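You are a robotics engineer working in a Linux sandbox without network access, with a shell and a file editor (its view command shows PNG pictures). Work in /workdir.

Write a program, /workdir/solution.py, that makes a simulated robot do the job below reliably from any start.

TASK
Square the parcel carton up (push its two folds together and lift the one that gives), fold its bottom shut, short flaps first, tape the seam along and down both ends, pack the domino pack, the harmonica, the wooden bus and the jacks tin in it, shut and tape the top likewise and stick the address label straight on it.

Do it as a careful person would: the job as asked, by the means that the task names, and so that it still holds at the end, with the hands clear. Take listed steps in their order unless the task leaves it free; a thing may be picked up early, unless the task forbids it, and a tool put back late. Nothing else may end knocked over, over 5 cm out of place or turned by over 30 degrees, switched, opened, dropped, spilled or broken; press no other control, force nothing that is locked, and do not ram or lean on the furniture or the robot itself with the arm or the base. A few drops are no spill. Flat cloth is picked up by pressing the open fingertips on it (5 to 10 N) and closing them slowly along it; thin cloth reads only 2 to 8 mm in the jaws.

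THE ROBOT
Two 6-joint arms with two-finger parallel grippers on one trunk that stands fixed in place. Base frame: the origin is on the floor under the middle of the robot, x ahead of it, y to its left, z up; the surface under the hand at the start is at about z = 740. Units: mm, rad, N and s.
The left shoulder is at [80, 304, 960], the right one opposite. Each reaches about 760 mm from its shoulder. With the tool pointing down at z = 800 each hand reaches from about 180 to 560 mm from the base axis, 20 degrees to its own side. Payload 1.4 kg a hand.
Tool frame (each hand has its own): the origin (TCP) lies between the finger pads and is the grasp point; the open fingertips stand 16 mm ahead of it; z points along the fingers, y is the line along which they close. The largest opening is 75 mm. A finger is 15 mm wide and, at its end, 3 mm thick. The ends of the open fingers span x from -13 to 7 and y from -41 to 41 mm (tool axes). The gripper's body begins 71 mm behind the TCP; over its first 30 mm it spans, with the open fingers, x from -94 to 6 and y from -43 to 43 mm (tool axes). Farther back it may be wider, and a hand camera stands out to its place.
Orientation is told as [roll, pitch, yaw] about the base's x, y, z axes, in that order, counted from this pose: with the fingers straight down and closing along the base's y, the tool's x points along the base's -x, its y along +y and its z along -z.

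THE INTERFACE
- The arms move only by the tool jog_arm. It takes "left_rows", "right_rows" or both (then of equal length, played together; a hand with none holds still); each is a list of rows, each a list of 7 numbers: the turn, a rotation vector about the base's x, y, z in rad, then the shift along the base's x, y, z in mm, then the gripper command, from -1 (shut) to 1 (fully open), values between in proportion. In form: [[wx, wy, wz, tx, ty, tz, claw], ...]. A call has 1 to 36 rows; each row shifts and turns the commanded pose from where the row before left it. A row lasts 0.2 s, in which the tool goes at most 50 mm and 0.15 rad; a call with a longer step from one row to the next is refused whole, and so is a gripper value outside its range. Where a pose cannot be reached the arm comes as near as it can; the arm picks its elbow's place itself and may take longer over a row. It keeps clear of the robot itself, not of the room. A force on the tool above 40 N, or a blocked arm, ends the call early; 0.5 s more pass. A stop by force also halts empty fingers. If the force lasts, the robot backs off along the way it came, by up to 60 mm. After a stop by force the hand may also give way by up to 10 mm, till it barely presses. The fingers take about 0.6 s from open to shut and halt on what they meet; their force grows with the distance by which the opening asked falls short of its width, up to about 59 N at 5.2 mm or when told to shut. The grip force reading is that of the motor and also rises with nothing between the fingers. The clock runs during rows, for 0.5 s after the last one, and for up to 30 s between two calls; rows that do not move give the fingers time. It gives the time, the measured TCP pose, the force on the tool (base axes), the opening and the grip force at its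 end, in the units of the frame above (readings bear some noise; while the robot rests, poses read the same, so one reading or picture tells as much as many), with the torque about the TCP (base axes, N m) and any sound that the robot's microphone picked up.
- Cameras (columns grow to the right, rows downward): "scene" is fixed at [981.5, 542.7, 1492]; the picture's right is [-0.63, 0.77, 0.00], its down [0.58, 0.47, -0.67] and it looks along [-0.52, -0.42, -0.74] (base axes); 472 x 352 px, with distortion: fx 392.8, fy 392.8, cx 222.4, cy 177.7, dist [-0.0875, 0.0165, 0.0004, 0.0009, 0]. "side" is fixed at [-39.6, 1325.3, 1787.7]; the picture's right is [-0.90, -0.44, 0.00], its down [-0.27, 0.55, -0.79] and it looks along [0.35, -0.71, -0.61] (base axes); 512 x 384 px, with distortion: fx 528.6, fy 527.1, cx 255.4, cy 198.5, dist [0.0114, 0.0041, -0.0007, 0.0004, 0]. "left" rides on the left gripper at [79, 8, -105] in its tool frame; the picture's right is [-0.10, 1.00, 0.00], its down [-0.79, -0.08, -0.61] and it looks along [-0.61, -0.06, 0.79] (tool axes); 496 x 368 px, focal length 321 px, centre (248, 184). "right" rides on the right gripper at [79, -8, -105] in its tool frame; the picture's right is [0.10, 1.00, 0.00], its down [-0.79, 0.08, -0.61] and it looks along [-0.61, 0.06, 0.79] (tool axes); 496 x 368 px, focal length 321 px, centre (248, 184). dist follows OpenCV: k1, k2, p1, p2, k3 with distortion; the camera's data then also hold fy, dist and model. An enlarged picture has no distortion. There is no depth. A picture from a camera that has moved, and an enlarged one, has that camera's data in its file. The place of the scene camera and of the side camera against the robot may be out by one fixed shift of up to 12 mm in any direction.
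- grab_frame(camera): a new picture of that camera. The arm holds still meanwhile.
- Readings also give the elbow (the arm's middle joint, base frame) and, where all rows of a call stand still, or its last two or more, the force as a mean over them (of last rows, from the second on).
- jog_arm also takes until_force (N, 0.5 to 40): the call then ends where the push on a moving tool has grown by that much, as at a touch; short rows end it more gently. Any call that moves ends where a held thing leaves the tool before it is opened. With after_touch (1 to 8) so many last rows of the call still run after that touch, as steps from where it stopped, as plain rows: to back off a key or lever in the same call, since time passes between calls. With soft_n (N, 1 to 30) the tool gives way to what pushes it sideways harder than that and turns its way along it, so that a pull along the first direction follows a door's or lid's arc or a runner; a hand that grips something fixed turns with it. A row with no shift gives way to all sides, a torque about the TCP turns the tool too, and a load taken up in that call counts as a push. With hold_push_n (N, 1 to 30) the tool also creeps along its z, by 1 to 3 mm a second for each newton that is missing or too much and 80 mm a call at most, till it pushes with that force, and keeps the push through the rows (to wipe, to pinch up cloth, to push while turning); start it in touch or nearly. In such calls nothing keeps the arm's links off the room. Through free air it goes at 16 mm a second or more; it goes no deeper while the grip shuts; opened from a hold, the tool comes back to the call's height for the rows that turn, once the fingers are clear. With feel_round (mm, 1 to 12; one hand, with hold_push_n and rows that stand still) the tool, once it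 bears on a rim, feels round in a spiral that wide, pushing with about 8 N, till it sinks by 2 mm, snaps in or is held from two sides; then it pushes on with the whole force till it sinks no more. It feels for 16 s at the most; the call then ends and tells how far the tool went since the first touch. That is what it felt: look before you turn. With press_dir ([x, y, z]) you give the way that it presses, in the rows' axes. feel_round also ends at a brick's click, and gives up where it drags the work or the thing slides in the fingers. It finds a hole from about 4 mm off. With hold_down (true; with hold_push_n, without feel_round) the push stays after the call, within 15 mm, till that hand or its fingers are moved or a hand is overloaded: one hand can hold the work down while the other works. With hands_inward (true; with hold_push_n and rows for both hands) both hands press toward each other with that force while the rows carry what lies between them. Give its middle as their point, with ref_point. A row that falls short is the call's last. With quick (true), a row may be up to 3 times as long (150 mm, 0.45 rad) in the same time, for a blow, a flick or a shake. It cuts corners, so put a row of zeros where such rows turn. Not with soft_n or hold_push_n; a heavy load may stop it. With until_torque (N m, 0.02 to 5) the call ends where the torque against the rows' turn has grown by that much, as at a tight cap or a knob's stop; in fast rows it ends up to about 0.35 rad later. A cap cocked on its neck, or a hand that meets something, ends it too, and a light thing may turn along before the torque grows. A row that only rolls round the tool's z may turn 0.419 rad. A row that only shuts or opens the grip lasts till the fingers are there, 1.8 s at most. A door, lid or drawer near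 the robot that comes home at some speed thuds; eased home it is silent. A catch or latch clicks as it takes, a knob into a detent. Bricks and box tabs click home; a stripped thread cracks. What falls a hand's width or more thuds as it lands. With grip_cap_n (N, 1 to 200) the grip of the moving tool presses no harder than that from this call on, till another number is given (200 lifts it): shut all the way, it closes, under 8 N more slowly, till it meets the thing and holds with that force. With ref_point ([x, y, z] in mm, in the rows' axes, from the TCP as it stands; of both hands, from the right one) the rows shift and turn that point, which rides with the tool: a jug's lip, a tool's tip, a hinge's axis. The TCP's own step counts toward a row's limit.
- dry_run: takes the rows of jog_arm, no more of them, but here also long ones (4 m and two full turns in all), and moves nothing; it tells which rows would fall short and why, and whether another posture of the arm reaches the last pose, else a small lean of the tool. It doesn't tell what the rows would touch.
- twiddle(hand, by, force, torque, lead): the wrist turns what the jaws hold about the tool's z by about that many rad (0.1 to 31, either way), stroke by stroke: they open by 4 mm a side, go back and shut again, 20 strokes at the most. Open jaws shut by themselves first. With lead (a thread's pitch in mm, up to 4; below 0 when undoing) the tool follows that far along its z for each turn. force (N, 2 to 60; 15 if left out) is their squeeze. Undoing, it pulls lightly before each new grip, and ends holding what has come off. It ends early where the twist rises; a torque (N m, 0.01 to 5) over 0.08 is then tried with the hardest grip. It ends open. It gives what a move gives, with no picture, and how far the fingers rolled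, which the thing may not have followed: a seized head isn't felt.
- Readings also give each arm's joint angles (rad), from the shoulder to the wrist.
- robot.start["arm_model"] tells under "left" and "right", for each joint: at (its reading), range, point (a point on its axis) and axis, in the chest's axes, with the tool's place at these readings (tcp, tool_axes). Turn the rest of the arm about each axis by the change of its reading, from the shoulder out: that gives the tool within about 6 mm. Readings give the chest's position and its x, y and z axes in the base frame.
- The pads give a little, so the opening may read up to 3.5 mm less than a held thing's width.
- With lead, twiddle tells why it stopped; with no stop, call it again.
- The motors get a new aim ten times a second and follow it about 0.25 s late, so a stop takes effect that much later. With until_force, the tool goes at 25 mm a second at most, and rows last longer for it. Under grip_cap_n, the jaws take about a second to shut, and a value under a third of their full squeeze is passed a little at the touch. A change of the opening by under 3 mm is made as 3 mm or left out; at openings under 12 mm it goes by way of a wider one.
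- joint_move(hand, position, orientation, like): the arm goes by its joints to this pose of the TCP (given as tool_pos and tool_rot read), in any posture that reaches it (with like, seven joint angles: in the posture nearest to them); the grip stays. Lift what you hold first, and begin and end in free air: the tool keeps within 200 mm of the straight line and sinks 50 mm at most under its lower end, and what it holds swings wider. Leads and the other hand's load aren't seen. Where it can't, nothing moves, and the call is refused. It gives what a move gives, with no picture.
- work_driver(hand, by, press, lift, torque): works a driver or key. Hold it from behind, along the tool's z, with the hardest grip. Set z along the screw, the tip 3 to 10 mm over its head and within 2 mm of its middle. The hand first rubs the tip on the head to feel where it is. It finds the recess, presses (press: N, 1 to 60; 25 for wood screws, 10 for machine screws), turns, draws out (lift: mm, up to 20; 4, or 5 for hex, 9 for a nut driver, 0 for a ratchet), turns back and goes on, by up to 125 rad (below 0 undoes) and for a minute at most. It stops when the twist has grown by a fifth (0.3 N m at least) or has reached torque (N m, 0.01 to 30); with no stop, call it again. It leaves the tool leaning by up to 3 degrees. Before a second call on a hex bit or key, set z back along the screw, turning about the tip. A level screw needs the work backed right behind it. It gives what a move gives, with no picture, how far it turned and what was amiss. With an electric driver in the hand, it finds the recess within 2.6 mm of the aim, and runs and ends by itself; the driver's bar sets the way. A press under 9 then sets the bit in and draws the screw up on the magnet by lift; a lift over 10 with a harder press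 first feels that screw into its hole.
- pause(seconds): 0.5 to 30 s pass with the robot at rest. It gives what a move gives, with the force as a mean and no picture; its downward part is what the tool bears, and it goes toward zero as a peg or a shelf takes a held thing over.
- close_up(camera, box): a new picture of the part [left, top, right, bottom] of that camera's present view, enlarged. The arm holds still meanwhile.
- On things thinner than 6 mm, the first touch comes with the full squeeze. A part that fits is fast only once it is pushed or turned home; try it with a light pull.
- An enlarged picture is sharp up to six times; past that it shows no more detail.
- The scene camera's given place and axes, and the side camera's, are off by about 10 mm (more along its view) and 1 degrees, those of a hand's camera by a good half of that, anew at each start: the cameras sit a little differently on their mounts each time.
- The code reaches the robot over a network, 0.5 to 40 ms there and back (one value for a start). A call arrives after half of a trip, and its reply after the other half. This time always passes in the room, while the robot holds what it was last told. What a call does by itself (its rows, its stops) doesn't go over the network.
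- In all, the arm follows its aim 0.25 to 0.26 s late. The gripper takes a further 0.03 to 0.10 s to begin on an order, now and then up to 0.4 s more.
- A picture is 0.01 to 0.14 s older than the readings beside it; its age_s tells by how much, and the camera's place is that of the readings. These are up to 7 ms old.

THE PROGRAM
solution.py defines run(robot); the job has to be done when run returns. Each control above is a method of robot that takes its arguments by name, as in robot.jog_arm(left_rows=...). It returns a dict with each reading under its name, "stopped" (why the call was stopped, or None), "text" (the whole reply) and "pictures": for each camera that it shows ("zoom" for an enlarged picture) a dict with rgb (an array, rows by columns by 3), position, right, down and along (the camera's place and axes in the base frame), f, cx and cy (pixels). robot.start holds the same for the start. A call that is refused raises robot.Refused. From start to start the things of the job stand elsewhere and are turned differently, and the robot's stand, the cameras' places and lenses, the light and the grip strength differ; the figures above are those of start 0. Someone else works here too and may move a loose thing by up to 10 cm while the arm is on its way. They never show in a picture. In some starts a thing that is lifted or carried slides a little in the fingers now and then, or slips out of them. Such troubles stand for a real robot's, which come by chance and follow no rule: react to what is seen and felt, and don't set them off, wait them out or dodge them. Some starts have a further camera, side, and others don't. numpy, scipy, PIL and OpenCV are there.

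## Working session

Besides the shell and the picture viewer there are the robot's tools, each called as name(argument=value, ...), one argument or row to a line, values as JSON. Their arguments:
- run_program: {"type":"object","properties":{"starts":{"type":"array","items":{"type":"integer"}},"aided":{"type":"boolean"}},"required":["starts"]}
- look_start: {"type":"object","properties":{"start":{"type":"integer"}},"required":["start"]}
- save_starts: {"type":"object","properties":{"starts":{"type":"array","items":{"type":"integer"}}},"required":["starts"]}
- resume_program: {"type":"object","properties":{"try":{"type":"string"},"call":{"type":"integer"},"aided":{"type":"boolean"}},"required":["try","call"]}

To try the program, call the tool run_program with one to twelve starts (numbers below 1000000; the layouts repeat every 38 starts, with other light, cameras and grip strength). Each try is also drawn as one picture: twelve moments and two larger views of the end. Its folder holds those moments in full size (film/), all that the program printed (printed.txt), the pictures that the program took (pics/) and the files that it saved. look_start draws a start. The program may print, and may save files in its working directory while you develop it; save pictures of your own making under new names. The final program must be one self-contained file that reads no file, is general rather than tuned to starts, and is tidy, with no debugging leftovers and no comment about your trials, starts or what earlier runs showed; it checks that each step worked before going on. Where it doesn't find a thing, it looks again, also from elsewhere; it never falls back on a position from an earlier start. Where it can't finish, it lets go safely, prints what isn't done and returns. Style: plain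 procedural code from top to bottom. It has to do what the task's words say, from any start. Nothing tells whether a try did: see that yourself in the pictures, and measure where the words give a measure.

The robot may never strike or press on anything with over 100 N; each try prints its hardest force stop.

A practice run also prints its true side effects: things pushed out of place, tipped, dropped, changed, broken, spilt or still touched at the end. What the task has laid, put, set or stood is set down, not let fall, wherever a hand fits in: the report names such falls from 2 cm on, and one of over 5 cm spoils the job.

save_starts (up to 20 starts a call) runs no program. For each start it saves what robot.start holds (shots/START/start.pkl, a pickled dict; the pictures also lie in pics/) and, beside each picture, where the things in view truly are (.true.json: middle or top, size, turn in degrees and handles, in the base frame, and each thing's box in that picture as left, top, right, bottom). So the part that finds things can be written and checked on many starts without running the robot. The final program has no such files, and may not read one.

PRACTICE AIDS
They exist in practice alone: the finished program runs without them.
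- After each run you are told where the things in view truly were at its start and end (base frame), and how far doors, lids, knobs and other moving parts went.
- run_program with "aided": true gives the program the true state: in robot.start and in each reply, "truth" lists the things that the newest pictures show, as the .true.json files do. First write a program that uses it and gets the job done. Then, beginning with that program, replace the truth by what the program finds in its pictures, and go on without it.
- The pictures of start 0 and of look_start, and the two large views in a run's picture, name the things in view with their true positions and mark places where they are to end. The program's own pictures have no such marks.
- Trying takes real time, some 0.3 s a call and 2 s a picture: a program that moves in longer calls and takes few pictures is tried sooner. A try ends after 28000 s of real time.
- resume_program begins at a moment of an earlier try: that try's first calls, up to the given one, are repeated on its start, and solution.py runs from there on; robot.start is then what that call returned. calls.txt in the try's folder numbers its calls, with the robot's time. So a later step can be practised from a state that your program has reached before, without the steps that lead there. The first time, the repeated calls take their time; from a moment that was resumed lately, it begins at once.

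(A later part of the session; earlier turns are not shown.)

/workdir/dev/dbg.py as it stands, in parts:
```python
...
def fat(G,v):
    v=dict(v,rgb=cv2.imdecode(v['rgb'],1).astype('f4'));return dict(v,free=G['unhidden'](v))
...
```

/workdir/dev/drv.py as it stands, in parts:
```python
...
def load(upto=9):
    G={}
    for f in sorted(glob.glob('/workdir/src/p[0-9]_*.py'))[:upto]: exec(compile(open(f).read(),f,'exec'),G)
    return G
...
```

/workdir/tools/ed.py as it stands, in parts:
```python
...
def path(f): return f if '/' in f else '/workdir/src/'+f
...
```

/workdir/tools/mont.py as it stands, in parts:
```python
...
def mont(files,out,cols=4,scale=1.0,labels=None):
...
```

```bash
cd /workdir; cat src/p1_core.py
```

```text
"""Square up a flat parcel carton, tape its bottom, pack it, tape its top and label it.

Units are mm, rad and N. A pose is (position, rotation matrix) of a tool. The program first
calibrates both arms and their cameras on the packing board; from then on all poses are true ones
in the frame of that calibration, and only move() and tool_pose() deal with the robot's own figures.
A solid is a list of boxes, each (middle, axes, half sizes).
A step that cannot go on raises RuntimeError.
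"""
import re

import cv2
import numpy as np

X, Y, Z = np.eye(3)
HANDS = ("left", "right")
SIDE = {"left": 1, "right": -1}
OTHER = {"left": "right", "right": "left"}

state = {}


def require(condition, complaint):
    if not condition:
        raise RuntimeError(complaint)


# ---------------------------------------------------------------- geometry

def vec(*values):
    return np.array(values, float)


def norm(v):
    return float(np.linalg.norm(v))


def unit(v):
    return v / norm(v)


def level(v):
    return v * vec(1, 1, 0)


def cross(a, b):
    return vec(a[1] * b[2] - a[2] * b[1], a[2] * b[0] - a[0] * b[2], a[0] * b[1] - a[1] * b[0])


def rot(w):
    """Rotation matrix of a rotation vector."""
    return cv2.Rodrigues(np.asarray(w, float))[0]


def rotvec(R):
    return cv2.Rodrigues(R)[0].ravel()


def axes(x, y, z):
    return np.column_stack([x, y, z])


def heading(angle):
    return vec(np.cos(angle), np.sin(angle), 0)


def azimuth(v):
    return float(np.arctan2(v[1], v[0]))


def wrap(angle, period=2 * np.pi):
    return (angle + period / 2) % period - period / 2


def drum(middle, R, radius, half_height):
    """A cylinder along the third axis of R, as a solid."""
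    half = vec(0.985 * radius, 0.264 * radius, half_height)
    return [(middle, R @ rot(Z * k * np.pi / 6), half) for k in range(6)]


def stack(solid):
    return [np.array(part) for part in zip(*solid)]


def distances(points, boxes):
    """Signed distance of each point to the nearest of the stacked boxes."""
    middles, Rs, halves = boxes
    beyond = np.abs((points[None] - middles[:, None]) @ Rs) - halves[:, None]
    outside = np.sqrt((np.maximum(beyond, 0) ** 2).sum(2))
    return (outside + np.minimum(beyond.max(2), 0)).min(0)


def least_squares(misfit, x, prior, spread, tolerance, rounds=4):
    """Gauss-Newton fit with a Gaussian prior, in which misfits beyond the tolerance count little."""
    for _ in range(rounds):
        r = misfit(x)
        J = np.column_stack([(misfit(x + 1e-3 * step) - r) * 1e3 for step in np.diag(spread)])
        change = np.zeros(len(x))
        for _ in range(6):
            weight = 1 / (1 + ((r + J @ change) / tolerance) ** 2) / 9
            normal = J.T @ (J * weight[:, None]) + np.eye(len(x))
            change = -np.linalg.solve(normal, J.T @ (weight * r) + (x - prior) / spread)
        x = x + change * spread
        if np.abs(change).max() < 0.01:
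            break
    return x


# ---------------------------------------------------------------- the arms

DOWN = np.diag([-1.0, 1, -1])
TIP = vec(0, 0, 16)
FULL_OPENING = 75
BASE = {hand: vec(60, 300 * SIDE[hand], 960) for hand in HANDS}
SHOULDER, UPPER_ARM, WRIST = 20, 264, 74
FOREARM, FOREARM_BEND = np.hypot(245, 60), np.arctan2(60, 245)
WRIST_TO_TOOL = vec(44, 0, 166.3)
JOINT_LOW = vec(-2.583, -1.536, 0.035, -1.536, 0.035, -2.059)
JOINT_HIGH = vec(3.019, 2.059, 3.054, 1.536, 3.107, 2.059)
SERVO_STIFFNESS = vec(250, 220, 220, 11, 12, 9.5)           # N m per rad
LINK_GIVE = np.radians([0, 0.05, 0.07, 0.4, 0.4, 0.4])      # rad per N m, unseen by the motors
LINK_WEIGHTS = vec(0, 6, 12, 4, 4, 7)


def joints_for(hand, p, R):
    """Joint angles that give a pose, and how far they are from the nearest limit."""
    wrist = p - R @ WRIST_TO_TOOL - BASE[hand]
    swing = azimuth(wrist)
    out, fingers = heading(swing), R[:, 2]
    pitch = (np.arctan2(fingers @ out, fingers[2]) + 1) % (2 * np.pi) - 1
    lean = np.arcsin(np.clip(fingers @ cross(Z, out), -1, 1))
    r = wrist @ out - SHOULDER - WRIST * np.sin(pitch)
    h = wrist[2] - WRIST * np.cos(pitch)
    stretch = (r * r + h * h - UPPER_ARM ** 2 - FOREARM ** 2) / (2 * UPPER_ARM * FOREARM)
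    bend = np.arccos(np.clip(stretch, -1, 1))
    shoulder = np.arctan2(r, h) - np.arctan2(FOREARM * np.sin(bend), UPPER_ARM + FOREARM * np.cos(bend))
    elbow = bend + FOREARM_BEND
    roll = azimuth((rot(Z * swing) @ rot(Y * (pitch - np.pi)) @ rot(X * lean) @ DOWN).T @ R[:, 0])
    s = SIDE[hand]
    q = vec(-s * swing, shoulder, elbow, pitch - shoulder - elbow, np.pi / 2 + s * lean, -s * roll)
    return q, min((q - JOINT_LOW).min(), (JOINT_HIGH - q).min(), bend - 0.25 - max(stretch - 1, 0))


def arm_at(hand, q):
    """The tool's pose at these joint angles, with a point on each joint's axis and these axes."""
    s = SIDE[hand]
    swing, pitch = -s * q[0], q[1] + q[2] + q[3]
    out = heading(swing)
    points = [BASE[hand], BASE[hand] + SHOULDER * out]
    for length, slope in ((UPPER_ARM, q[1]), (FOREARM, q[1] + q[2] - FOREARM_BEND), (WRIST, pitch)):
        points.append(points[-1] + length * (out * np.sin(slope) + Z * np.cos(slope)))
    pitched = rot(Z * swing) @ rot(Y * (pitch - np.pi))
    R = pitched @ rot(X * s * (q[4] - np.pi / 2)) @ DOWN @ rot(Z * -s * q[5])
    across = pitched[:, 1]
    directions = np.array([-s * Z, across, across, across, s * pitched[:, 0], -s * R[:, 2]])
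    return points[4] + R @ WRIST_TO_TOOL, R, np.array(points + points[4:]), directions


def weight_torques(hand, q):
    """Torque of the arm's own weight about each joint, in N m."""
    p, R, points, directions = arm_at(hand, q)
    middles = np.vstack([(points[:3] + points[1:4]) / 2, points[3:5], p + R @ vec(-40, 0, -95)])
    weights = np.cumsum(LINK_WEIGHTS[::-1])[::-1]
    moments = np.cumsum((middles * LINK_WEIGHTS[:, None])[::-1], 0)[::-1] - points * weights[:, None]
    return (moments[:, 0] * directions[:, 1] - moments[:, 1] * directions[:, 0]) / 1000


def corrected(hand, q, torques, errors):
    """True pose at the read joint angles; errors holds six joint offsets, then the base's shift."""
    p, R = arm_at(hand, q + errors[:6] + LINK_GIVE * torques)[:2]
    return p + errors[6:9], R


def read_pose(hand):
    roll, pitch, yaw = state["reading"][hand + "_tool_rot"]
    return vec(*state["reading"][hand + "_tool_pos"]), rot(Z * yaw) @ rot(Y * pitch) @ rot(X * roll) @ DOWN


def true_pose(hand, pose):
    q = joints_for(hand, *pose)[0]
    return corrected(hand, q, weight_torques(hand, q), state["errors"][hand])


def tool_pose(hand):
    return true_pose(hand, read_pose(hand))


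def tip_place(hand):
    p, R = tool_pose(hand)
    return p + R @ TIP


def motor_joints(hand, pose):
    """The joint readings at which the tool truly has this pose, and their margin to the limits."""
    errors = state["errors"][hand]
    q, margin = joints_for(hand, pose[0] - errors[6:9], pose[1])
    q = q - errors[:6] - LINK_GIVE * weight_torques(hand, q)
    return q, min(margin + 0.03, (q - JOINT_LOW).min(), (JOINT_HIGH - q).min())


def placing(point, R, at=TIP):
    """The pose with rotation R that has the tool's point `at` on the given point."""
    return point - R @ at, R


def raised(pose, by):
    return pose[0] + Z * by, pose[1]


def backed_off(pose, by):
    return pose[0] - by * pose[1][:, 2], pose[1]


def pushing(hand, pose, force, at=TIP):
    """The pose to ask of the soft arm so that, held up at `pose`, its point `at` exerts the force."""
    shift = state["errors"][hand][6:9]
    q = joints_for(hand, pose[0] - shift, pose[1])[0]
    p, R, points, directions = arm_at(hand, q)
    torques = (np.cross(p + R @ at - points, force) * directions).sum(1) / 1000
    p, R = arm_at(hand, q + torques / SERVO_STIFFNESS)[:2]
    return p + shift, R


def within_reach(hand, pose, margin=0.1):
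    """The same fingertip place, with the fingers turned as little as the reach needs."""
    tip = pose[0] + pose[1] @ TIP
    out = unit(level(tip - BASE[hand]))
    for angle in np.arange(0, 1.3, 0.03):
        for axis in (cross(out, Z), out / 2, -out / 2, Z / 2, -Z / 2):
            eased = placing(tip, rot(axis * angle) @ pose[1])
            if motor_joints(hand, eased)[1] >= margin:
                return eased
    return pose


# ---------------------------------------------------------------- keeping clear

FINGER_LEVELS = ((15, -5, 3), (9, -11, 4), (2, -17, 5.5), (-6, -25, 7), (-14, -32, 10),
                 (-24, -41, 14), (-36, -53, 19), (-48, -72, 25), (-57, -94, 25))     # z, least x, thickness
TRUNK = stack([(vec(0, 0, 827), np.eye(3), vec(151, 425, 28)), (vec(0, 0, 400), np.eye(3), vec(90, 90, 400))])
PARKED = vec(-0.3, -0.05, 1.55, 1.3, np.pi / 2, 0)
UPWARD = vec(0, -0.25, -0.55, 0.6, 0, 0)                     # a change of joint angles that lifts the hand
HAND_HULL = vec([-38, 0, -71, 85], [-17, 0, 18, 45], [88, 0, -122, 25])     # what the robot keeps off its trunk


def hand_balls(hand, opening):
    """The gripper and its camera as balls (x, y, z, radius) in the tool's frame."""
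    balls = []
    for z, least, thickness in FINGER_LEVELS:
        r = thickness / 2
        for x in np.linspace(least + r, 6 - r, 2 + int((6 - least) / (thickness + 6))):
            balls += [(x, s * (opening / 2 + r), z, r) for s in (-1, 1)]
    balls += [(x, y, -79, 13) for x in np.linspace(-83, -5, 4) for y in np.linspace(-34, 34, 4)]
    balls += [(-44, 0, z, 30) for z in (-115, -140, -165)] + [(-85, 0, -113, 14)]
    balls += [(x, 6 * SIDE[hand], -127, 9) for x in (0, 20, 40, 60)] + [(88, 8 * SIDE[hand], -122, 23)]
    return np.array(balls, float)


def as_balls(solid, pose):
    """A solid that is held, as balls in the frame of the tool's pose."""
    balls = []
    for middle, R, half in solid:
        radius = max(half.min(), 6)
        spots = [np.linspace(-1, 1, 1 + int(1.2 * h / radius - 0.5)) * max(h - radius, 0) for h in half]
        balls += [(*(middle + R @ spot - pose[0]) @ pose[1], 1.1 * radius)
                  for spot in np.stack(np.meshgrid(*spots), -1).reshape(-1, 3)]
    return np.array(balls)


def tool_balls(hand):
    return np.vstack([hand_balls(hand, max(state["opening"][hand], jaw_width(hand))), state["load"][hand]])


def arm_balls(hand, q, tool):
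    """The whole arm at the read joint angles as balls; the first eight are its shoulder and upper arm."""
    errors = state["errors"][hand]
    p, R, points, directions = arm_at(hand, q + errors[:6])
    shoulder, elbow, wrist, last = points[1:5]
    motor = directions[4] * SIDE[hand]
    links = [(*(points[0] - Z * drop), 48) for drop in (0, 40)]
    links += [(*(shoulder + (elbow - shoulder) * f), 42) for f in np.linspace(0, 1, 6)]
    links += [(*(elbow + (wrist - elbow) * f), 37) for f in np.linspace(0.17, 1, 6)]
    links += [(*(last + motor * d), 30) for d in (25, 50)] + [(*((wrist + last) / 2 + motor * 30), 32)]
    balls = np.vstack([links, np.column_stack([p + tool[:, :3] @ R.T, tool[:, 3]])])
    balls[:, :3] += errors[6:9]
    return balls


def present_joints(hand):
    return joints_for(hand, *read_pose(hand))[0]


def balls_gap(a, b):
    squares = (a[:, :3] ** 2).sum(1)[:, None] + (b[:, :3] ** 2).sum(1) - 2 * a[:, :3] @ b[:, :3].T
    return float((np.sqrt(np.maximum(squares, 0)) - a[:, 3:] - b[:, 3]).min())


def obstacles(skip=()):
    return stack([box for name, solid in state["solids"].items() if name not in skip for box in solid])


def own_room(hand, q, balls):
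    """Free room between an arm and the robot's own trunk and shoulder, of which the robot keeps wide."""
    p, R = arm_at(hand, q)[:2]
    hull = np.vstack([balls[14:], np.column_stack([p + HAND_HULL[:, :3] @ R.T, HAND_HULL[:, 3]])])
    return min((distances(hull[:, :3], TRUNK) - hull[:, 3]).min(), balls_gap(balls[17:], balls[:8]) - 8)


def clearance(hand, q, tool, boxes, other=None):
    """Free room round an arm at these joint angles."""
    balls = arm_balls(hand, q, tool)
    room = min((distances(balls[4:, :3], boxes) - balls[4:, 3]).min(), own_room(hand, q, balls))
    return room if other is None else min(room, balls_gap(balls, other) - 25)


# ---------------------------------------------------------------- moving

def command(name, **arguments):
    reply = getattr(state["robot"], name)(**arguments)
    if "left_tool_pos" in reply:
        state["reading"] = reply
    return reply


def resync(*hands):
    """Take a resting, untouched tool's place as the place that it was last sent to."""
    for hand in hands:
        state["aim"][hand] = read_pose(hand)


def play(stations, speed, spin, wait=0, patience=4, **options):
    """Send the hands through stations (position, rotation, opening) given in the robot's own figures.

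    A station that proves just out of reach is left out. True if a touch ended the move."""
    rows, aims, legs = {hand: [] for hand in stations}, {hand: [state["aim"][hand]] for hand in stations}, []
    for number, leg in enumerate(zip(*stations.values())):
        steps = {hand: (rotvec(R @ aims[hand][-1][1].T), p - aims[hand][-1][0], opening)
                 for hand, (p, R, opening) in zip(stations, leg)}
        count = int(max(max(norm(w) / spin, norm(d) / speed) for w, d, _ in steps.values())) + 1
        legs += [number] * count
        for hand, (w, d, opening) in steps.items():
            p, R = aims[hand][-1]
            rows[hand] += [[*(w / count), *(d / count), 2 * opening / FULL_OPENING - 1]] * count
            aims[hand] += [(p + d * k / count, rot(w * k / count) @ R) for k in range(1, count + 1)]
    legs += legs[-1:] * wait
    for hand in stations:
        rows[hand] += [[0] * 6 + rows[hand][-1][6:]] * wait
        aims[hand] += aims[hand][-1:] * wait
        state["opening"][hand] = stations[hand][-1][2]
    for first in range(0, len(legs), 36):
        batch = {hand + "_rows": np.array(rows[hand][first:first + 36]).tolist() for hand in stations}
        reply = command("jog_arm", **batch, **options)
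        state["heard"] += " ".join(re.findall(r"heard:.*", reply["text"]))
        if reply["stopped"]:
            resync(*stations)
            require("until_force" in options, reply["stopped"])
            return True
        short = re.search(r"out of reach.*?\(row (\d+)", reply["text"])
        done = min(first + (int(short[1]) if short else 36), len(legs))
        state["aim"].update({hand: aims[hand][done] for hand in stations})
        if short and patience and legs[done - 1] < legs[-1]:
            rest = {hand: path[legs[done - 1] + 1:] for hand, path in stations.items()}
            return play(rest, speed, spin, wait, patience - 1, **options)
        if short:
            require(all(norm(read_pose(hand)[0] - aims[hand][-1][0]) < 25 for hand in stations), "a pose is out of reach")
            break
    return False


def move(paths, speed=40, spin=0.12, wait=0, opening=None, slack=0.1, **options):
    """Move hands along lists of true poses, each with an optional opening. True if a touch ended it."""
    stations = {}
    for hand, path in paths.items():
        stations[hand] = []
        width = state["opening"][hand] if opening is None else opening
        for pose in path:
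            q, margin = motor_joints(hand, pose)
            require(margin > -slack, f"the {hand} hand cannot reach {pose[0].round()}")
            width = pose[2] if len(pose) > 2 else width
            stations[hand].append((*arm_at(hand, np.clip(q, JOINT_LOW + 0.01, JOINT_HIGH - 0.01))[:2], width))
    return play(stations, speed, spin, wait, **options)


def shift(hand, by, speed=40, **options):
    p, R = state["aim"][hand]
    return play({hand: [(p + by, R, state["opening"][hand])]}, speed, 0.12, **options)


def grip(hands, opening, wait=4, **options):
    play({hand: [(*state["aim"][hand], opening)] for hand in hands}, 40, 0.12, wait, **options)


def jaw_width(hand):
    return state["reading"][hand + "_grip_width"]


def pick_up(hand, name, pose):
    """Note that the hand has taken a thing while at this pose."""
    state["holding"][hand], state["load"][hand] = name, as_balls(state["solids"].pop(name), pose)


def let_go(hand):
    state["holding"][hand], state["load"][hand] = None, np.zeros((0, 4))


def joint_line(a, b):
    """Joint angles from a (left out) to b, close enough together to be checked and followed."""
    count = int(np.abs((b - a) * vec(500, 450, 400, 280, 220, 130)).sum() / 35) + 1
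    return [a + (b - a) * k / count for k in range(1, count + 1)]


def find_route(hand, start, goal, other, skip, margin):
    """A way through joint space that keeps clear, by as few and as slight detours as will do."""
    boxes, tool = obstacles(skip), tool_balls(hand)
    ends = [(arm_at(hand, q)[0], clearance(hand, q, tool, boxes, other) - 2) for q in (start, goal)]
    least = min(joints_for(hand, *arm_at(hand, start)[:2])[1], 0) - 0.05
    if ends[1][1] < -4:
        return None

    def is_clear(q):
        p, R = arm_at(hand, q)[:2]
        needed = min([margin] + [room + 0.15 * max(norm(p - end) - 20, 0) for end, room in ends])
        return clearance(hand, q, tool, boxes, other) >= needed and joints_for(hand, p, R)[1] > least

    chance = np.random.default_rng(0)
    for attempt in range(1500):
        detours = (chance.normal(size=(2, 6)) * 0.4 * chance.random() + chance.random((2, 1)) * UPWARD) * min(attempt / 60, 1)
        shares = vec(0, 1) + chance.random(2) ** 2 * vec(0.4, -0.4)
        vias = [start + (goal - start) * share + detour for share, detour in zip(shares, detours)]
        stops = [start, *np.clip(vias, JOINT_LOW + 0.15, JOINT_HIGH - 0.15), goal] if attempt else [start, goal]
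        route = [q for a, b in zip(stops, stops[1:]) for q in joint_line(a, b)]
        if all(map(is_clear, route[::-4] + route)):
            return route
    return None


def travel_joints(goals, speed=45, skip=(), margin=18):
    """Take the hands to these joint angles through free air: together if they can, else in turn."""
    for order in (list(goals), list(goals)[::-1]):
        places, routes = {hand: present_joints(hand) for hand in HANDS}, {}
        for hand in order:
            other = arm_balls(OTHER[hand], places[OTHER[hand]], tool_balls(OTHER[hand]))
            routes[hand] = find_route(hand, places[hand], goals[hand], other, skip, margin)
            places[hand] = goals[hand]
        if all(routes.values()):
            break
    else:
        require(len(goals) == 2, f"there is no free way for the {hand} hand")
        for hand in HANDS:
            travel_joints({hand: PARKED}, speed, skip, margin)
        for hand in HANDS:
            travel_joints({hand: goals[hand]}, speed, skip, margin)
        return
    longest = max(map(len, routes.values()))
    even = {hand: [route[(k + 1) * len(route) // longest - 1 if (k + 1) * len(route) >= longest else 0]
                   for k in range(longest)] for hand, route in routes.items()}
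    tools = {hand: tool_balls(hand) for hand in HANDS}
    together = len(goals) == 2 and all(
        balls_gap(*(arm_balls(hand, even[hand][k], tools[hand]) for hand in HANDS)) > 45 for k in range(longest))
    for group in [even] if together else [{hand: routes[hand]} for hand in order]:
        play({hand: [(*arm_at(hand, q)[:2], state["opening"][hand]) for q in route]
              for hand, route in group.items()}, speed, speed / 320, wait=1)
    resync(*goals)


def travel(goals, opening=None, **options):
    """Take the hands to these true poses through free air."""
    joints = {}
    for hand, pose in goals.items():
        joints[hand], margin = motor_joints(hand, pose)
        require(margin > 0, f"the {hand} hand cannot reach {pose[0].round()}")
        if opening is not None:
            state["opening"][hand] = opening
    travel_joints(joints, **options)


def park(*hands):
    for hand in hands:
        if norm(present_joints(hand) - PARKED) > 0.2:
            travel_joints({hand: PARKED})


def settle(goals, speed=20):
    """Move to true poses in free air, then make up for what the soft joints have left."""
    for _ in range(2):
        move({hand: [pose] for hand, pose in goals.items()}, speed)
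        resync(*goals)


def room_for(hand, pose, boxes, opening):
    """How well a pose can be taken: the free room round the arm, less where a joint nears its limit."""
    q, margin = motor_joints(hand, pose)
    if margin < 0.03:
        return -100
    return min(clearance(hand, q, hand_balls(hand, opening), boxes), 150 * margin)
```

```bash
cd /workdir; cat dev/dbg.py; cat tools/lg.py; cat tools/ed.py; cat tools/ov.py; tail -60 runs/093_start50/log.txt | cut -c1-220
```

```text
"""dev run: steps with checkpoints, reports against the truth"""
import os,sys,traceback
from drv import *
import lib
class Fake: pass
def true_carton(T):
    b=Fake();b.s={'truth':list(T.values())}
    c,R,th=lib.cfit(b,(),quiet=True);return c,R,th,b.now
def overlay(G,v,solids,col=(0,255,255)):
    im=np.ascontiguousarray(v['rgb'][...,::-1].clip(0,255).astype('u1'))
    for s in solids:
        for m,R,h in s:
            P=m+(G['CORNERS']*h)@R.T;px,d=G['project'](v,P)
            if d.min()<15: continue
            for a in range(8):
                for k in(1,2,4):
                    if not a&k: cv2.line(im,tuple((px[a]*8).astype(int)),tuple((px[a+k]*8).astype(int)),col,1,cv2.LINE_AA,3)
    return im
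def slim(v): return dict({k:x for k,x in v.items() if k not in('tints','warmth','free')},rgb=cv2.imencode('.png',v['rgb'].astype('u1'))[1])
def fat(G,v):
    v=dict(v,rgb=cv2.imdecode(v['rgb'],1).astype('f4'));return dict(v,free=G['unhidden'](v))
def main(robot,stop=None,patch=None):
    G=load();S=G['state'];D=dict(n=0,T={},all={},k=0,t=time.time(),c=time.process_time());L=open('log.txt','w');os.makedirs('ck',exist_ok=True);os.makedirs('rep',exist_ok=True)
    def log(*a): print(*a,file=L,flush=True)
    def command(name,**kw):
        r=getattr(robot,name)(**kw);D['n']+=1
        if 'left_tool_pos' in r: S['reading']=r
        if name=='jog_arm':
            D['T']={};h=[l for l in r['text'].split('\n') if 'heard' in l or 'out of reach' in l]
            log('  [%d] %s'%(D['n'],''.join(k[0] for k in kw if 'rows' in k)),*['%s %s F%s w%.1f'%(k[0],G['tip_place'](k).round(),np.round(r[k+'_force']),r[k+'_grip_width']) for k in G['HANDS'] if k+'_rows' in kw],r['stopped'] or '',*[x[:150] for x in h])
        else:
            D['T'].update({t['name']:t for t in r.get('truth') or []});D['all'].update(D['T'])
        return r
    def report(tag,views,found,q):
        D['k']+=1;T=D['T'];o=''
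        if tag=='carton': D['st'],found=found
        pickle.dump(dict(tag=tag,st=D.get('st'),views=[slim(v) for v in views],found=found,q=q,T=T,all=D['all'],state={k:v for k,v in S.items() if k not in('robot','reading','views')}),open('rep/%03d_%s.pkl'%(D['n'],tag.replace(' ','_')),'wb'))
        try: o=compare(G,tag,found,T,D['all'])
        except Exception as e: o='no truth '+repr(e)[:40] if T else str(np.round(found,2))
        log('[%d] %s q%.2f %s'%(D['n'],tag,q,o))
        if tag=='roller' and G.get('ZOOM'): zoom(robot,G,found[0]+found[1]*G['ZOOM'],D['n'])
    def say(*a):
        t=' '.join(map(str,a));tb=sys.exc_info()[2];print('[%d]'%D['n'],t[:130])
        log('!! [%d]'%D['n'],t[:400],*(['%s:%d'%(f.name,f.lineno) for f in traceback.extract_tb(tb)[1:]] if tb else []))
    G.update(print=say,command=command,report=report,log=log,D=D);first=0
    if robot.start['time_s']>1:
        key=lambda r:np.r_[r['left_tool_pos'],r['right_tool_pos'],r['time_s']*.02,r['left_grip_width'],r['right_grip_width']]
        best=min((np.abs(pickle.load(open(f,'rb'))-key(robot.start)).sum(),-os.path.getmtime(f),f) for f in glob.glob('/workdir/runs/*/ck/*.key'))
        st,first,d=pickle.load(open(best[2][:-3]+'pkl','rb'));S.update(st,robot=robot,reading=robot.start);D.update(n=d['n'],all=d['all']);log('resumed',best[2],'%.1f'%best[0])
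        names=[s[0] for s in G['STEPS']];first=names.index(first)
    else: G['begin'](robot)
    if patch: patch(G)
    for name,step in G['STEPS'][first:]:
        r=S['reading'];f='ck/%03d'%D['n']
        pickle.dump(({k:v for k,v in S.items() if k not in('robot','reading','views')},name,D),open(f+'.pkl','wb'))
        pickle.dump(np.r_[r['left_tool_pos'],r['right_tool_pos'],r['time_s']*.02,r['left_grip_width'],r['right_grip_width']],open(f+'.key','wb'))
        log('=== [%d] %s  t=%.0f real=%.0f cpu=%.0f'%(D['n'],name,r['time_s'],time.time()-D['t'],time.process_time()-D['c']))
        if stop and stop in name: print('stopped before',name);break
        try:
            if not G['achieved'](name,step): print('FAILED',name);break
        except Exception as e:
            log(traceback.format_exc()[-900:]);print('CRASH',name,repr(e)[:150]);break
    else: log('=== [%d] end t=%.0f real=%.0f cpu=%.0f'%(D['n'],S['reading']['time_s'],time.time()-D['t'],time.process_time()-D['c']))
def zoom(robot,G,p,n,half=130):
    for cam in('scene','side'):
        try:
            if cam not in G.setdefault('CAMS',{}): G['CAMS'][cam]=robot.grab_frame(camera=cam)['pictures'][cam]
            c=G['CAMS'][cam];d=p-np.array(c['position']);z=d@c['along'];u=c['cx']+c['f']*(d@c['right'])/z;v=c['cy']+c['f']*(d@c['down'])/z;h=c['f']*half/z
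            r=robot.close_up(camera=cam,box=[int(u-h),int(v-h*.75),int(u+h),int(v+h*.75)]);cv2.imwrite('z_%s_%03d.png'%(cam,n),r['pictures']['zoom']['rgb'][...,::-1])
        except robot.Refused: pass
def compare(G,tag,found,T,ALL):
    S=G['state'];deg=np.degrees;wrap=G['wrap']
    if tag in('seam','hanging label'): return str(np.round(np.array(found)*(100 if tag=='seam' else [1,1,57.3])))
    if tag=='taping room': return str(found)
    if tag=='survey': return 'board %s flat %s'%(found[0],found[1])
    g=gauge(G,ALL,S['board']);P=lambda c:g(dict(centre=c,yaw=0))[0];dy=g(dict(centre=[0,0,0],yaw=0))[1]
    if tag=='flat':
        c,y=g(T['parcel carton']);y+=np.pi/2;c=c-G['rot'](G['Z']*y)@G['Y']*75
        return 'at %s %.1f err %s %.1f'%(found[:2],deg(found[2]),found[:2]-c[:2],deg(found[2]-y))
    if tag=='carton':
        c,R,th,now=true_carton(T);c=P(c);st=G['D']['st'];m=G['carton_frame'](st,found)[0];y=np.arctan2(R[1,0],R[0,0])+dy
        end='top' if st=='on bottom' else 'bottom'
        Qc=G['rot'](G['Z']*wrap(y,np.pi));ins=[(n[:3],((P(t['centre'])-c)@Qc).round().astype(int).tolist(),int(wrap(t['yaw']-deg(y),180)),t['tilt']) for n,t in T.items() if (n in G['ITEMS'] or n=='address label') and np.linalg.norm((P(t['centre'])-c)[:2])<120]
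        return (str(ins).replace(' ','')+' ' if ins else '')+'%s %s %.1f sh %.1f fl %s | err %s %.1f wz %.2f TRUE sh %.1f fl %s'%(st,found[:2],deg(found[2]),deg(found[3]),deg(found[4:]).round(),m-c,deg(wrap(found[2]-y,np.pi)),R[2,2],deg(th or 0),[round(now.get(n+' '+end+' flap',-99)) for n in('left','right','back','front')])
    name={'gun':'red tape gun','label':'address label'}.get(tag,tag)
    if name in T:
        c,y=g(T[name]);return 'at %s %.1f err %s %.1f tilt %d'%(found[:2],deg(found[2]),found[:2]-c[:2],deg(wrap(found[2]-y-(tag=='label')*np.pi/2,np.pi)),T[name]['tilt'])
    if tag=='held gun':
        t=T['red tape gun'];p,R=G['tool_pose']('right');m,Q=S['in hand'];c=P(t['centre']);h=P(t['handles'][0])
        return '%s err centre %s handle %s tilt %.1f'%(found[:3],p+R@m-c,p+R@(m+Q@lib.A(-93.5,-17.3,0))-h,deg(np.arccos((R@Q)[2,2]))-t['tilt'])
    if tag.startswith('held '):
        t=T[tag[5:]];m,Q,_=found[0];return 'err %s tilt %.0f/%d'%(m-P(t['centre']),deg(np.arccos(min(1,Q[2,2]))),t['tilt'])
    if tag=='roller':
        top,near=found;p,R=G['tool_pose']('right');m,Q=S['in hand'];d=p+R@(m+Q@G['ROLLER'])-top;Rg=R@Q
        return 'along %.1f side %.1f up %.1f psi %.2f roll %.2f yaw %.2f'%(d@near,d@np.cross(G['Z'],near),d[2],np.arctan2(-Rg[:,0]@near,-Rg[2,0]),Rg[2,2],Rg[:,2]@near)
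    return str(np.round(found,2))
"""python tools/lg.py RUN [starts,] [v|from-to]: logs"""
import sys,glob,re
run=sys.argv[1];st=sys.argv[2].split(',') if len(sys.argv)>2 and sys.argv[2]!='all' else None;v=sys.argv[3] if len(sys.argv)>3 else None
for f in sorted(glob.glob(f'/workdir/runs/{run}_*/log.txt'),key=lambda f:int(re.search(r'start(\d+)',f)[1])):
    s=re.search(r'start(\d+)',f)[1]
    if st and s not in st: continue
    print('#####',s);n=0
    for l in open(f):
        m=re.search(r'\[(\d+)\]',l[:12]);n=int(m[1]) if m else n
        if v and '-' in v:
            a,b=map(int,v.split('-'))
            if a<=n<=b: print(l.rstrip())
        elif v=='v' or (v and v!='v' and re.search(v,l)) or (not v and not l.startswith('  [')): print(l.rstrip())
"""helpers for editing src parts from a script"""
def path(f): return f if '/' in f else '/workdir/src/'+f
def edit(f,*pairs):
    s=open(path(f)).read()
    for a,b in pairs:
        assert s.count(a)==1,(f,a[:60],s.count(a));s=s.replace(a,b)
    open(path(f),'w').write(s)
def between(f,a,b=None):
    s=open(path(f)).read();i=s.index(a);return s[i:s.index(b,i)] if b else s[i:]
"""python tools/ov.py cols scale RUN_START:CALL[:i,j] ... : views of reports with the found solid"""
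import sys;sys.path.insert(0,'/workdir/dev');sys.path.insert(0,'/workdir/tools')
from dbg import *;from mont import mont
G=load();ims=[];lab=[]
for a in sys.argv[3:]:
    a=a.split(':');r,s=a[0].split('_')
    for f in sorted(glob.glob(f'/workdir/runs/{r}_start{s}/rep/{int(a[1]):03d}_*.pkl')):
        R=pickle.load(open(f,'rb'));S=R['state'];G['state'].update(S);t=R['tag'];fd=R['found']
        for i,v in enumerate(R['views']):
            if len(a)>2 and str(i) not in a[2].split(','): continue
            v=fat(G,v);p,Q=v['tool']
            sol={'carton':lambda:G['carton_solid'](S['carton'][0],fd),'flat':lambda:G['flat_solid'](*fd),'gun':lambda:G['lying_gun'](*fd),'label':lambda:G['label_solid'](*fd),
                 'held gun':lambda:G['gun_solid'](p+Q@S['in hand'][0],Q@S['in hand'][1])}.get(t,lambda:G['item_solid'](t,*fd) if t in G['ITEMS'] else fd if isinstance(fd,list) else [])()
            ims.append(overlay(G,v,[sol] if not os.environ.get('RAW') else []));lab.append(f'{s}:{a[1]} {v["hand"]} {t} {R["q"]:.2f}')
mont(ims,'/workdir/v/a.png',int(sys.argv[1]),float(sys.argv[2]),lab)
  [391] l l [ 340.  382. 1043.] F[-0. -1. -2.] w0.0 
  [392] r r [ 347. -190.  911.] F[ 0. -0. -2.] w21.8 
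  [393] r r [ 337. -238.  818.] F[-0.  0. -3.] w21.8 
  [394] r r [ 355. -236.  778.] F[ 1. -0. -2.] w21.8 
  [395] r r [ 356. -239.  778.] F[ 0.  0. -3.] w21.8 
  [396] r r [ 361. -237.  765.] F[ 0.  0. -1.] w21.8 
  [397] r r [ 369. -235.  770.] F[-1.  0.  0.] w54.9 
  [398] r r [ 370. -234.  848.] F[ 1. -0. -2.] w54.9 
  [399] lr l [ 332.  105. 1083.] F[ 0. -0.  0.] w74.9 r [ 356. -213. 1099.] F[ 0. -1. -1.] w74.9 
  [400] lr l [ 332.  105. 1083.] F[ 1. -0.  0.] w74.9 r [ 356. -213. 1099.] F[-0.  0. -1.] w74.9 
[402] carton q0.73 [('dom',[1,-5,-26],0,0),('har',[4,-45,-30],0,0),('woo',[2,43,-29],0,0),('jac',[3,-2,2],66,0)] on bottom [416.1 -54.7] 20.9 sh 91.6 fl [91. 89. 78. 79.] | err [-1.4  1.8 -0.2] -0.3 wz 1.00 TRUE sh 87.5 
[402] seam q0.20 [78. 20. 60. 78.]
=== [402] stick the label on  t=1185 real=1475 cpu=90
  [403] l l [455. 378. 968.] F[0. 1. 1.] w74.9 
[404] label q0.87 at [495.3 384.2] -2.4 err [4.7 1.6] -0.2 tilt 0
  [405] l l [431. 459. 835.] F[-1. -1.  1.] w29.9 
  [406] l l [433. 437. 825.] F[-0. -0.  1.] w29.9 
  [407] l l [439. 426. 821.] F[ 1.  3. -2.] w29.9 
  [408] l l [439. 427. 826.] F[-2. -2.  1.] w29.9 
  [409] l l [462. 397. 825.] F[ 1.  2. -1.] w29.9 
  [410] l l [463. 397. 829.] F[1. 3. 0.] w0.3 
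  [411] l l [414. 401. 918.] F[ 1.  2. -1.] w0.3 
  [412] l l [ 391.  264. 1015.] F[2. 0. 1.] w0.3 
  [413] r r [ 400.  116. 1072.] F[-1. -2.  0.] w74.9 
[414] hanging label q0.87 [-78.   3. -34.]
  [415] r r [ 333. -386. 1043.] F[-0.  0.  0.] w74.9 
  [416] l l [406.  -9. 923.] F[ 1. -1.  0.] w0.3 
  [417] l l [356. -40. 936.] F[ 2. -0. -1.] w0.3 
  [418] l l [353. -45. 920.] F[0. 0. 1.] w0.3 
  [419] l l [355. -44. 917.] F[-0. -0. -2.] w0.3 
  [420] l l [332. -54. 856.] F[-1.  1.  2.] w0.3 
  [421] r r [441. -27. 890.] F[ 0. -1.  0.] w0.0 
  [422] r r [446. -25. 851.] F[-1. -1.  1.] w0.0 
  [423] r r [442. -28. 845.] F[-3. -2.  9.] w0.0 
  [424] l l [332. -54. 857.] F[ 1. -0. -2.] w11.2 
  [425] l l [293. -34. 873.] F[ 2. -0. -2.] w11.2 
  [426] l l [270. -22. 919.] F[ 2. -1. -1.] w11.2 
  [427] r r [447. -24. 868.] F[-0. -1. -0.] w0.0 
  [428] l l [435. 232. 962.] F[-0. -1. -1.] w11.2 
  [429] l l [ 340.  378. 1046.] F[-0. -1. -1.] w11.2 
  [430] lr l [ 363.   31. 1029.] F[-0.  1.  1.] w74.9 r [ 357.  -90. 1023.] F[2. 1. 1.] w74.9 
[432] label q0.83 at [361.5 -70.9] -8.1 err [4.1 2.1] 5.1 tilt 0
  [433] l l [ 339.  381. 1047.] F[ 1. -1.  1.] w74.9 
  [434] r r [401. -71. 874.] F[0. 0. 1.] w0.0 
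  [435] r r [406. -49. 848.] F[1. 0. 4.] w0.0 
  [436] r r [407. -47. 860.] F[ 0.  0. -1.] w0.0 
  [437] r r [380. -45. 847.] F[-2. -3.  8.] w0.0 
  [438] r r [382. -43. 861.] F[ 1.  0. -1.] w0.0 
  [439] r r [353. -43. 847.] F[-2. -2. 10.] w0.0 
  [440] r r [358. -40. 861.] F[ 0.  0. -1.] w0.0 
  [441] r r [330. -39. 847.] F[-4. -4. 16.] w0.0 
  [442] r r [332. -38. 862.] F[ 1.  1. -1.] w0.0 
  [443] r r [331. -37. 907.] F[ 1. -0. -2.] w0.0 
  [444] rl l [ 365.   32. 1029.] F[0. 0. 0.] w74.9 r [ 357.  -92. 1027.] F[-1. -0. -2.] w74.9 
[446] label q0.85 at [361.9 -73.6] -13.1 err [ 3.5 -0.5] 0.1 tilt 0
!! [446] The label lies 34 degrees off the seam's line.
=== [446] take the hands away  t=1341 real=1678 cpu=93
  [447] l l [ 338.  378. 1046.] F[ 0. -0. -0.] w74.9 
  [448] r r [ 333. -386. 1044.] F[-0.  0. -1.] w74.9 
=== [448] end t=1354 real=1687 cpu=93
```

```bash
cd /workdir; grep -h "hanging label" runs/09*/log.txt runs/08*/log.txt | tr '\n' ';'; cat > /tmp/hl.py <<'E'
import sys;sys.path.insert(0,'/workdir/dev');sys.path.insert(0,'/workdir/tools')
from dbg import *;from mont import mont
G=load();ims=[];lab=[]
for f in sorted(glob.glob('/workdir/runs/093_*/rep/*hanging_label.pkl')):
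    R=pickle.load(open(f,'rb'));G['state'].update(R['state']);v=fat(G,R['views'][0])
    print(f,v.keys(),R['found'])
    ims.append(v['rgb'][...,::-1].astype('u1'));lab.append(f[14:27])
mont(ims,'/workdir/v/a.png',3,0.66,lab)
E
python3 /tmp/hl.py | cut -c1-250; cat src/p4_things.py
```

```text
[491] hanging label q0.94 [-37.   9.  -1.];[440] hanging label q0.93 [-31.  15.  -0.];[448] hanging label q0.89 [-28.  20.  -1.];[414] hanging label q0.87 [-78.   3. -34.];[391] hanging label q0.96 [-34.  13.  -1.];[445] hanging label q0.91 [-31.  35.  -1.];/workdir/runs/093_start40/rep/491_hanging_label.pkl dict_keys(['hand', 'joints', 'torques', 'rgb', 'focal', 'centre', 'mount', 'own', 'other', 'tool', 'eye', 'axes', 'free']) [-36.8   9.2  -0. ]
/workdir/runs/093_start45/rep/440_hanging_label.pkl dict_keys(['hand', 'joints', 'torques', 'rgb', 'focal', 'centre', 'mount', 'own', 'other', 'tool', 'eye', 'axes', 'free']) [-31.   14.8  -0. ]
/workdir/runs/093_start46/rep/448_hanging_label.pkl dict_keys(['hand', 'joints', 'torques', 'rgb', 'focal', 'centre', 'mount', 'own', 'other', 'tool', 'eye', 'axes', 'free']) [-27.9  19.7  -0. ]
/workdir/runs/093_start50/rep/414_hanging_label.pkl dict_keys(['hand', 'joints', 'torques', 'rgb', 'focal', 'centre', 'mount', 'own', 'other', 'tool', 'eye', 'axes', 'free']) [-78.2   2.7  -0.6]
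/workdir/runs/093_start67/rep/391_hanging_label.pkl dict_keys(['hand', 'joints', 'torques', 'rgb', 'focal', 'centre', 'mount', 'own', 'other', 'tool', 'eye', 'axes', 'free']) [-33.7  13.2  -0. ]
/workdir/runs/093_start71/rep/445_hanging_label.pkl dict_keys(['hand', 'joints', 'torques', 'rgb', 'focal', 'centre', 'mount', 'own', 'other', 'tool', 'eye', 'axes', 'free']) [-31.1  35.3  -0. ]


# ---------------------------------------------------------------- finding things

# Ranges of log(red / green), log(blue / green) and log brightness, counted from the carton's colour.
COLOURS = {"card": ((-0.06, 0.15), (-0.2, 0.06), (-9, 0.3)), "shaded card": ((-0.04, 0.6), (-0.7, 0.06), (-9, -0.45)),
           "board": ((-0.8, -0.33), (0.08, 0.42), (-9, 9)),
           "wood": ((-0.2, -0.04), (0.03, 0.22), (-0.3, 9)), "blue": ((-9, -0.35), (0.55, 9), (-9, 9)),
           "red": ((0.2, 9), (0.0, 9), (-9, 9)), "yellow": ((-0.35, -0.03), (-9, -0.1), (-9, 9)),
           "lit yellow": ((-0.35, -0.17), (-9, 0.17), (0.25, 9)), "deep yellow": ((-0.35, 0.18), (-9, -0.65), (-9, 9)),
           "tape": ((-9, 9), (-9, -0.25), (-9, 9)),
           "orange": ((0.0, 9), (-9, -0.12), (-9, 9)), "steel": ((-0.3, -0.12), (0.19, 0.5), (-1.5, 9)),
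           "white": ((-0.34, -0.12), (0.24, 0.55), (0.0, 9)), "black": ((-0.36, -0.1), (0.27, 0.7), (-9, -0.5))}
# The things to pack: their size, the colours of their upper part, and that part's size.
ITEMS = {"domino pack": (vec(90, 46, 28), ["blue"], vec(90, 46, 28)), "jacks tin": (vec(52, 52, 28), ["red"], vec(52, 52, 28)),
         "wooden bus": (vec(80, 32, 30), ["yellow", "lit yellow", "deep yellow"], vec(79, 25, 24)),
         "harmonica": (vec(102, 28, 20), ["steel"], vec(90, 25, 5))}
FEEDER, LABEL = vec(118, 120, 75), vec(100, 76, 0.4)
ROLL, ROLLER, ROLLER_RADIUS, GUN_HALF_WIDTH = vec(38, 11, 0), vec(142, -51, 0), 11.5, 29
CORNERS = vec(*[(i, j, k) for i in (-1, 1) for j in (-1, 1) for k in (-1, 1)])


def silhouette(view, solid):
    """1 where the picture would show the solid."""
    middles, Rs, halves = stack(solid)
    pixels, depths = project(view, middles[:, None] + (CORNERS * halves[:, None]) @ Rs.transpose(0, 2, 1))
    mask = np.zeros(view["free"].shape, np.uint8)
    for corners in (pixels[depths.min(1) > 15] * 16).astype(np.int32):
        cv2.fillConvexPoly(mask, cv2.convexHull(corners), 1, cv2.LINE_8, 4)
    return mask


def log_colours(view):
    red, green, blue = np.log(cv2.GaussianBlur(view["rgb"], (3, 3), 0.6) + 6).transpose(2, 0, 1)
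    return np.dstack([red - green, blue - green, green])


def learn_colours(views, flat, board):
    """Each camera's colour of card, and how strongly it tells the board from that."""
    for hand in HANDS:
        on_card, on_board = [], []
        for view in (view for view in views if view["hand"] == hand):
            colours, free, card = log_colours(view), view["free"] > 0.9, silhouette(view, flat) > 0
            on_card.append(colours[free & card])
            on_board.append(colours[free & ~card & (silhouette(view, board) > 0) & (warmth(view) < 0)])
        card = np.median(np.vstack(on_card), 0)
        strength = norm((np.median(np.vstack(on_board), 0) - card)[:2]) / 0.55
        state["colour"][hand] = card, vec(strength, strength, 1)


def coloured(view, names):
    """From 0 to 1, how well each pixel has one of these colours."""
    if "tints" not in view:
        card, strength = state["colour"][view["hand"]]
        view["tints"] = ((log_colours(view) - card) / strength).astype(np.float32)
    fits = []
    for name in names:
        low, high = np.array(COLOURS[name], np.float32).T
        fits.append(np.minimum(view["tints"] - low, high - view["tints"]).min(2))
    return np.clip(np.max(fits, 0) / 0.05 + 0.5, 0, 1)


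def signal(view, own, around=("board", "wood"), hidden_by=()):
    """1 on a thing's own colours, -1 on those round it, 0 where the picture does not tell."""
    inside = coloured(view, own)
    image = (inside - coloured(view, around) * (1 - inside)) * view["free"]
    covering = [box for name in hidden_by for box in state["solids"].get(name, [])]
    return image * (1 - cv2.dilate(silhouette(view, covering), np.ones((5, 5)))) if covering else image


def covered(views, images, solid):
    """The sum of the views' images over the solid's silhouettes."""
    masks = [silhouette(view, solid) for view in views]
    return sum(cv2.mean(image, mask)[0] * cv2.countNonZero(mask) for image, mask in zip(images, masks))


def likeness(views, signals, solid):
    """The signals' mean on the solid: near 1 where it is truly there."""
    return covered(views, signals, solid) / (covered(views, [view["free"] for view in views], solid) + 300)


def fit_shape(views, signals, shape, guess, spread, rounds=16):
    """The figures for which shape(figures) covers most of the signals, and their likeness."""
    chance, size = np.random.default_rng(0), len(guess)
    middle, scatter, best = np.zeros(size), np.eye(size), np.zeros(size)
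    for _ in range(rounds):
        trials = np.vstack([best, chance.multivariate_normal(middle, scatter, 8 * size + 16)])
        worth = [covered(views, signals, shape(guess + trial * spread)) - 3 * trial @ trial for trial in trials]
        elite = trials[np.argsort(worth)[::-1][:len(trials) // 5]]
        scatter = 0.35 * scatter + 0.65 * (elite - middle).T @ (elite - middle) / len(elite)
        middle, best = elite.mean(0), elite[0]
    figures = guess + middle * spread
    return figures, likeness(views, signals, shape(figures))


def search_map(views, signals, z, half, near=None):
    """The best place and yaw, on or just off the board, for a level rectangle at height z."""
    x, y, _ = state["board"]
    grid = ground_grid((x - 290, x + 260), (y - 560, y + 560), z, 4)
    if near is not None:
        grid = ground_grid((near[0] - 190, near[0] + 190), (near[1] - 190, near[1] + 190), z, 4)
    total, count = evidence(views, signals, grid)
    inside = (np.abs(grid[..., :2] - (x - 25, y)) < BOARD_HALF[:2] + (15, 50)).all(-1)
    return best_rectangle((total / (count + 0.7) + 0.25) * inside - 0.25, grid, half, 8, np.arange(0, np.pi, 0.15))


def item_shape(name, middle, R, part=0):
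    """A thing as a solid: all of it, or with part = 2 its coloured part."""
    half = ITEMS[name][part] / 2
    middle = middle + R[:, 2] * (ITEMS[name][0][2] / 2 - half[2])
    return drum(middle, R, half[0], half[2]) if name == "jacks tin" else [(middle, R, half)]


def item_solid(name, x, y, yaw, part=0):
    """A thing that lies on the board, or on the table beside it."""
    beyond = (np.abs((vec(x, y) - state["board"][:2]) @ rot(Z * state["board"][2])[:2, :2]) - BOARD_HALF[:2]).max()
    ground = BOARD_TOP - np.interp(beyond, (-3, 15), (0, 2 * BOARD_HALF[2]))
    return item_shape(name, vec(x, y, ground + ITEMS[name][0][2] / 2), rot(Z * yaw), part)


def gun_solid(middle, R, nose=True):
    """The tape gun: x runs from the handle to the roller, z along the roller."""
    solid = [(middle + R @ vec(x, -17.5, 0), R, vec(21.5, 11.5, 16)) for x in (-131.5, -88.5, -45.5)]
    solid += drum(middle + R @ ROLL, R, 54, 25)
    if nose:
        solid += [(middle + R @ vec(112, -36, 0), R @ rot(Z * -0.5), vec(42, 18, GUN_HALF_WIDTH)),
                  (middle + R @ ROLL, R, vec(22, 22, GUN_HALF_WIDTH))]
    return solid


def lying_gun(x, y, yaw, nose=True):
    return gun_solid(vec(x, y, BOARD_TOP + GUN_HALF_WIDTH), rot(Z * yaw), nose)


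def feeder_solid(x, y, yaw):
    return [(vec(x, y, BOARD_TOP + FEEDER[2] / 2), rot(Z * yaw), FEEDER / 2)]


def label_solid(x, y, yaw, z=BOARD_TOP + FEEDER[2]):
    return [(vec(x, y, z), rot(Z * yaw), LABEL / 2)]


def see_item(name, views, near=None):
    size, colours, seen = ITEMS[name]
    signals = [signal(view, colours, hidden_by=("gun", "feeder", "label", "carton")) for view in views]
    guess = search_map(views, signals, BOARD_TOP + size[2], seen[:2] / 2, near)
    figures, quality = fit_shape(views, signals, lambda f: item_solid(name, *f, 2), guess, vec(5, 5, 0.12))
    solid = item_solid(name, *figures, 2)
    wider = [(middle, R, half + vec(14, 14, 0)) for middle, R, half in solid]
    rim, rim_area = (covered(views, images, wider) - covered(views, images, solid)
                     for images in (signals, [view["free"] for view in views]))
    return figures, quality * (rim < -0.14 * rim_area)


def see_gun(views):
    def signals(own, around=("board", "wood")):
        return [signal(view, own, around, ["carton"]) for view in views]

    hub = search_map(views, [a + 0.6 * b for a, b in zip(signals(["orange"], ["board"]), signals(["red"], ["wood"]))],
                     BOARD_TOP + 54, vec(47, 47))
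    yaws = np.arange(-np.pi, np.pi, 0.04)
    handles = vec(*hub[:2], BOARD_TOP + 45) + np.array([[rot(Z * yaw) @ vec(x, -28, 0) for x in range(-185, -70, 8)]
                                                        for yaw in yaws])
    total, count = evidence(views, signals(["red"]), handles)
    yaw = yaws[(total / (count + 0.7)).sum(1).argmax()]
    guess = vec(*(hub[:2] - (rot(Z * yaw) @ ROLL)[:2]), yaw)
    return fit_shape(views, signals(["red", "orange"]), lambda f: lying_gun(*f, nose=False), guess, vec(6, 6, 0.06))


def see_label(views):
    signals = [signal(view, ["white"], ["board", "wood", "black"]) for view in views]
    guess = search_map(views, signals, BOARD_TOP + FEEDER[2], LABEL[:2] / 2)
    figures, quality = fit_shape(views, signals, lambda f: label_solid(*f), guess, vec(4, 4, 0.08))
    return vec(*figures[:2], wrap(figures[2], np.pi)), quality
```

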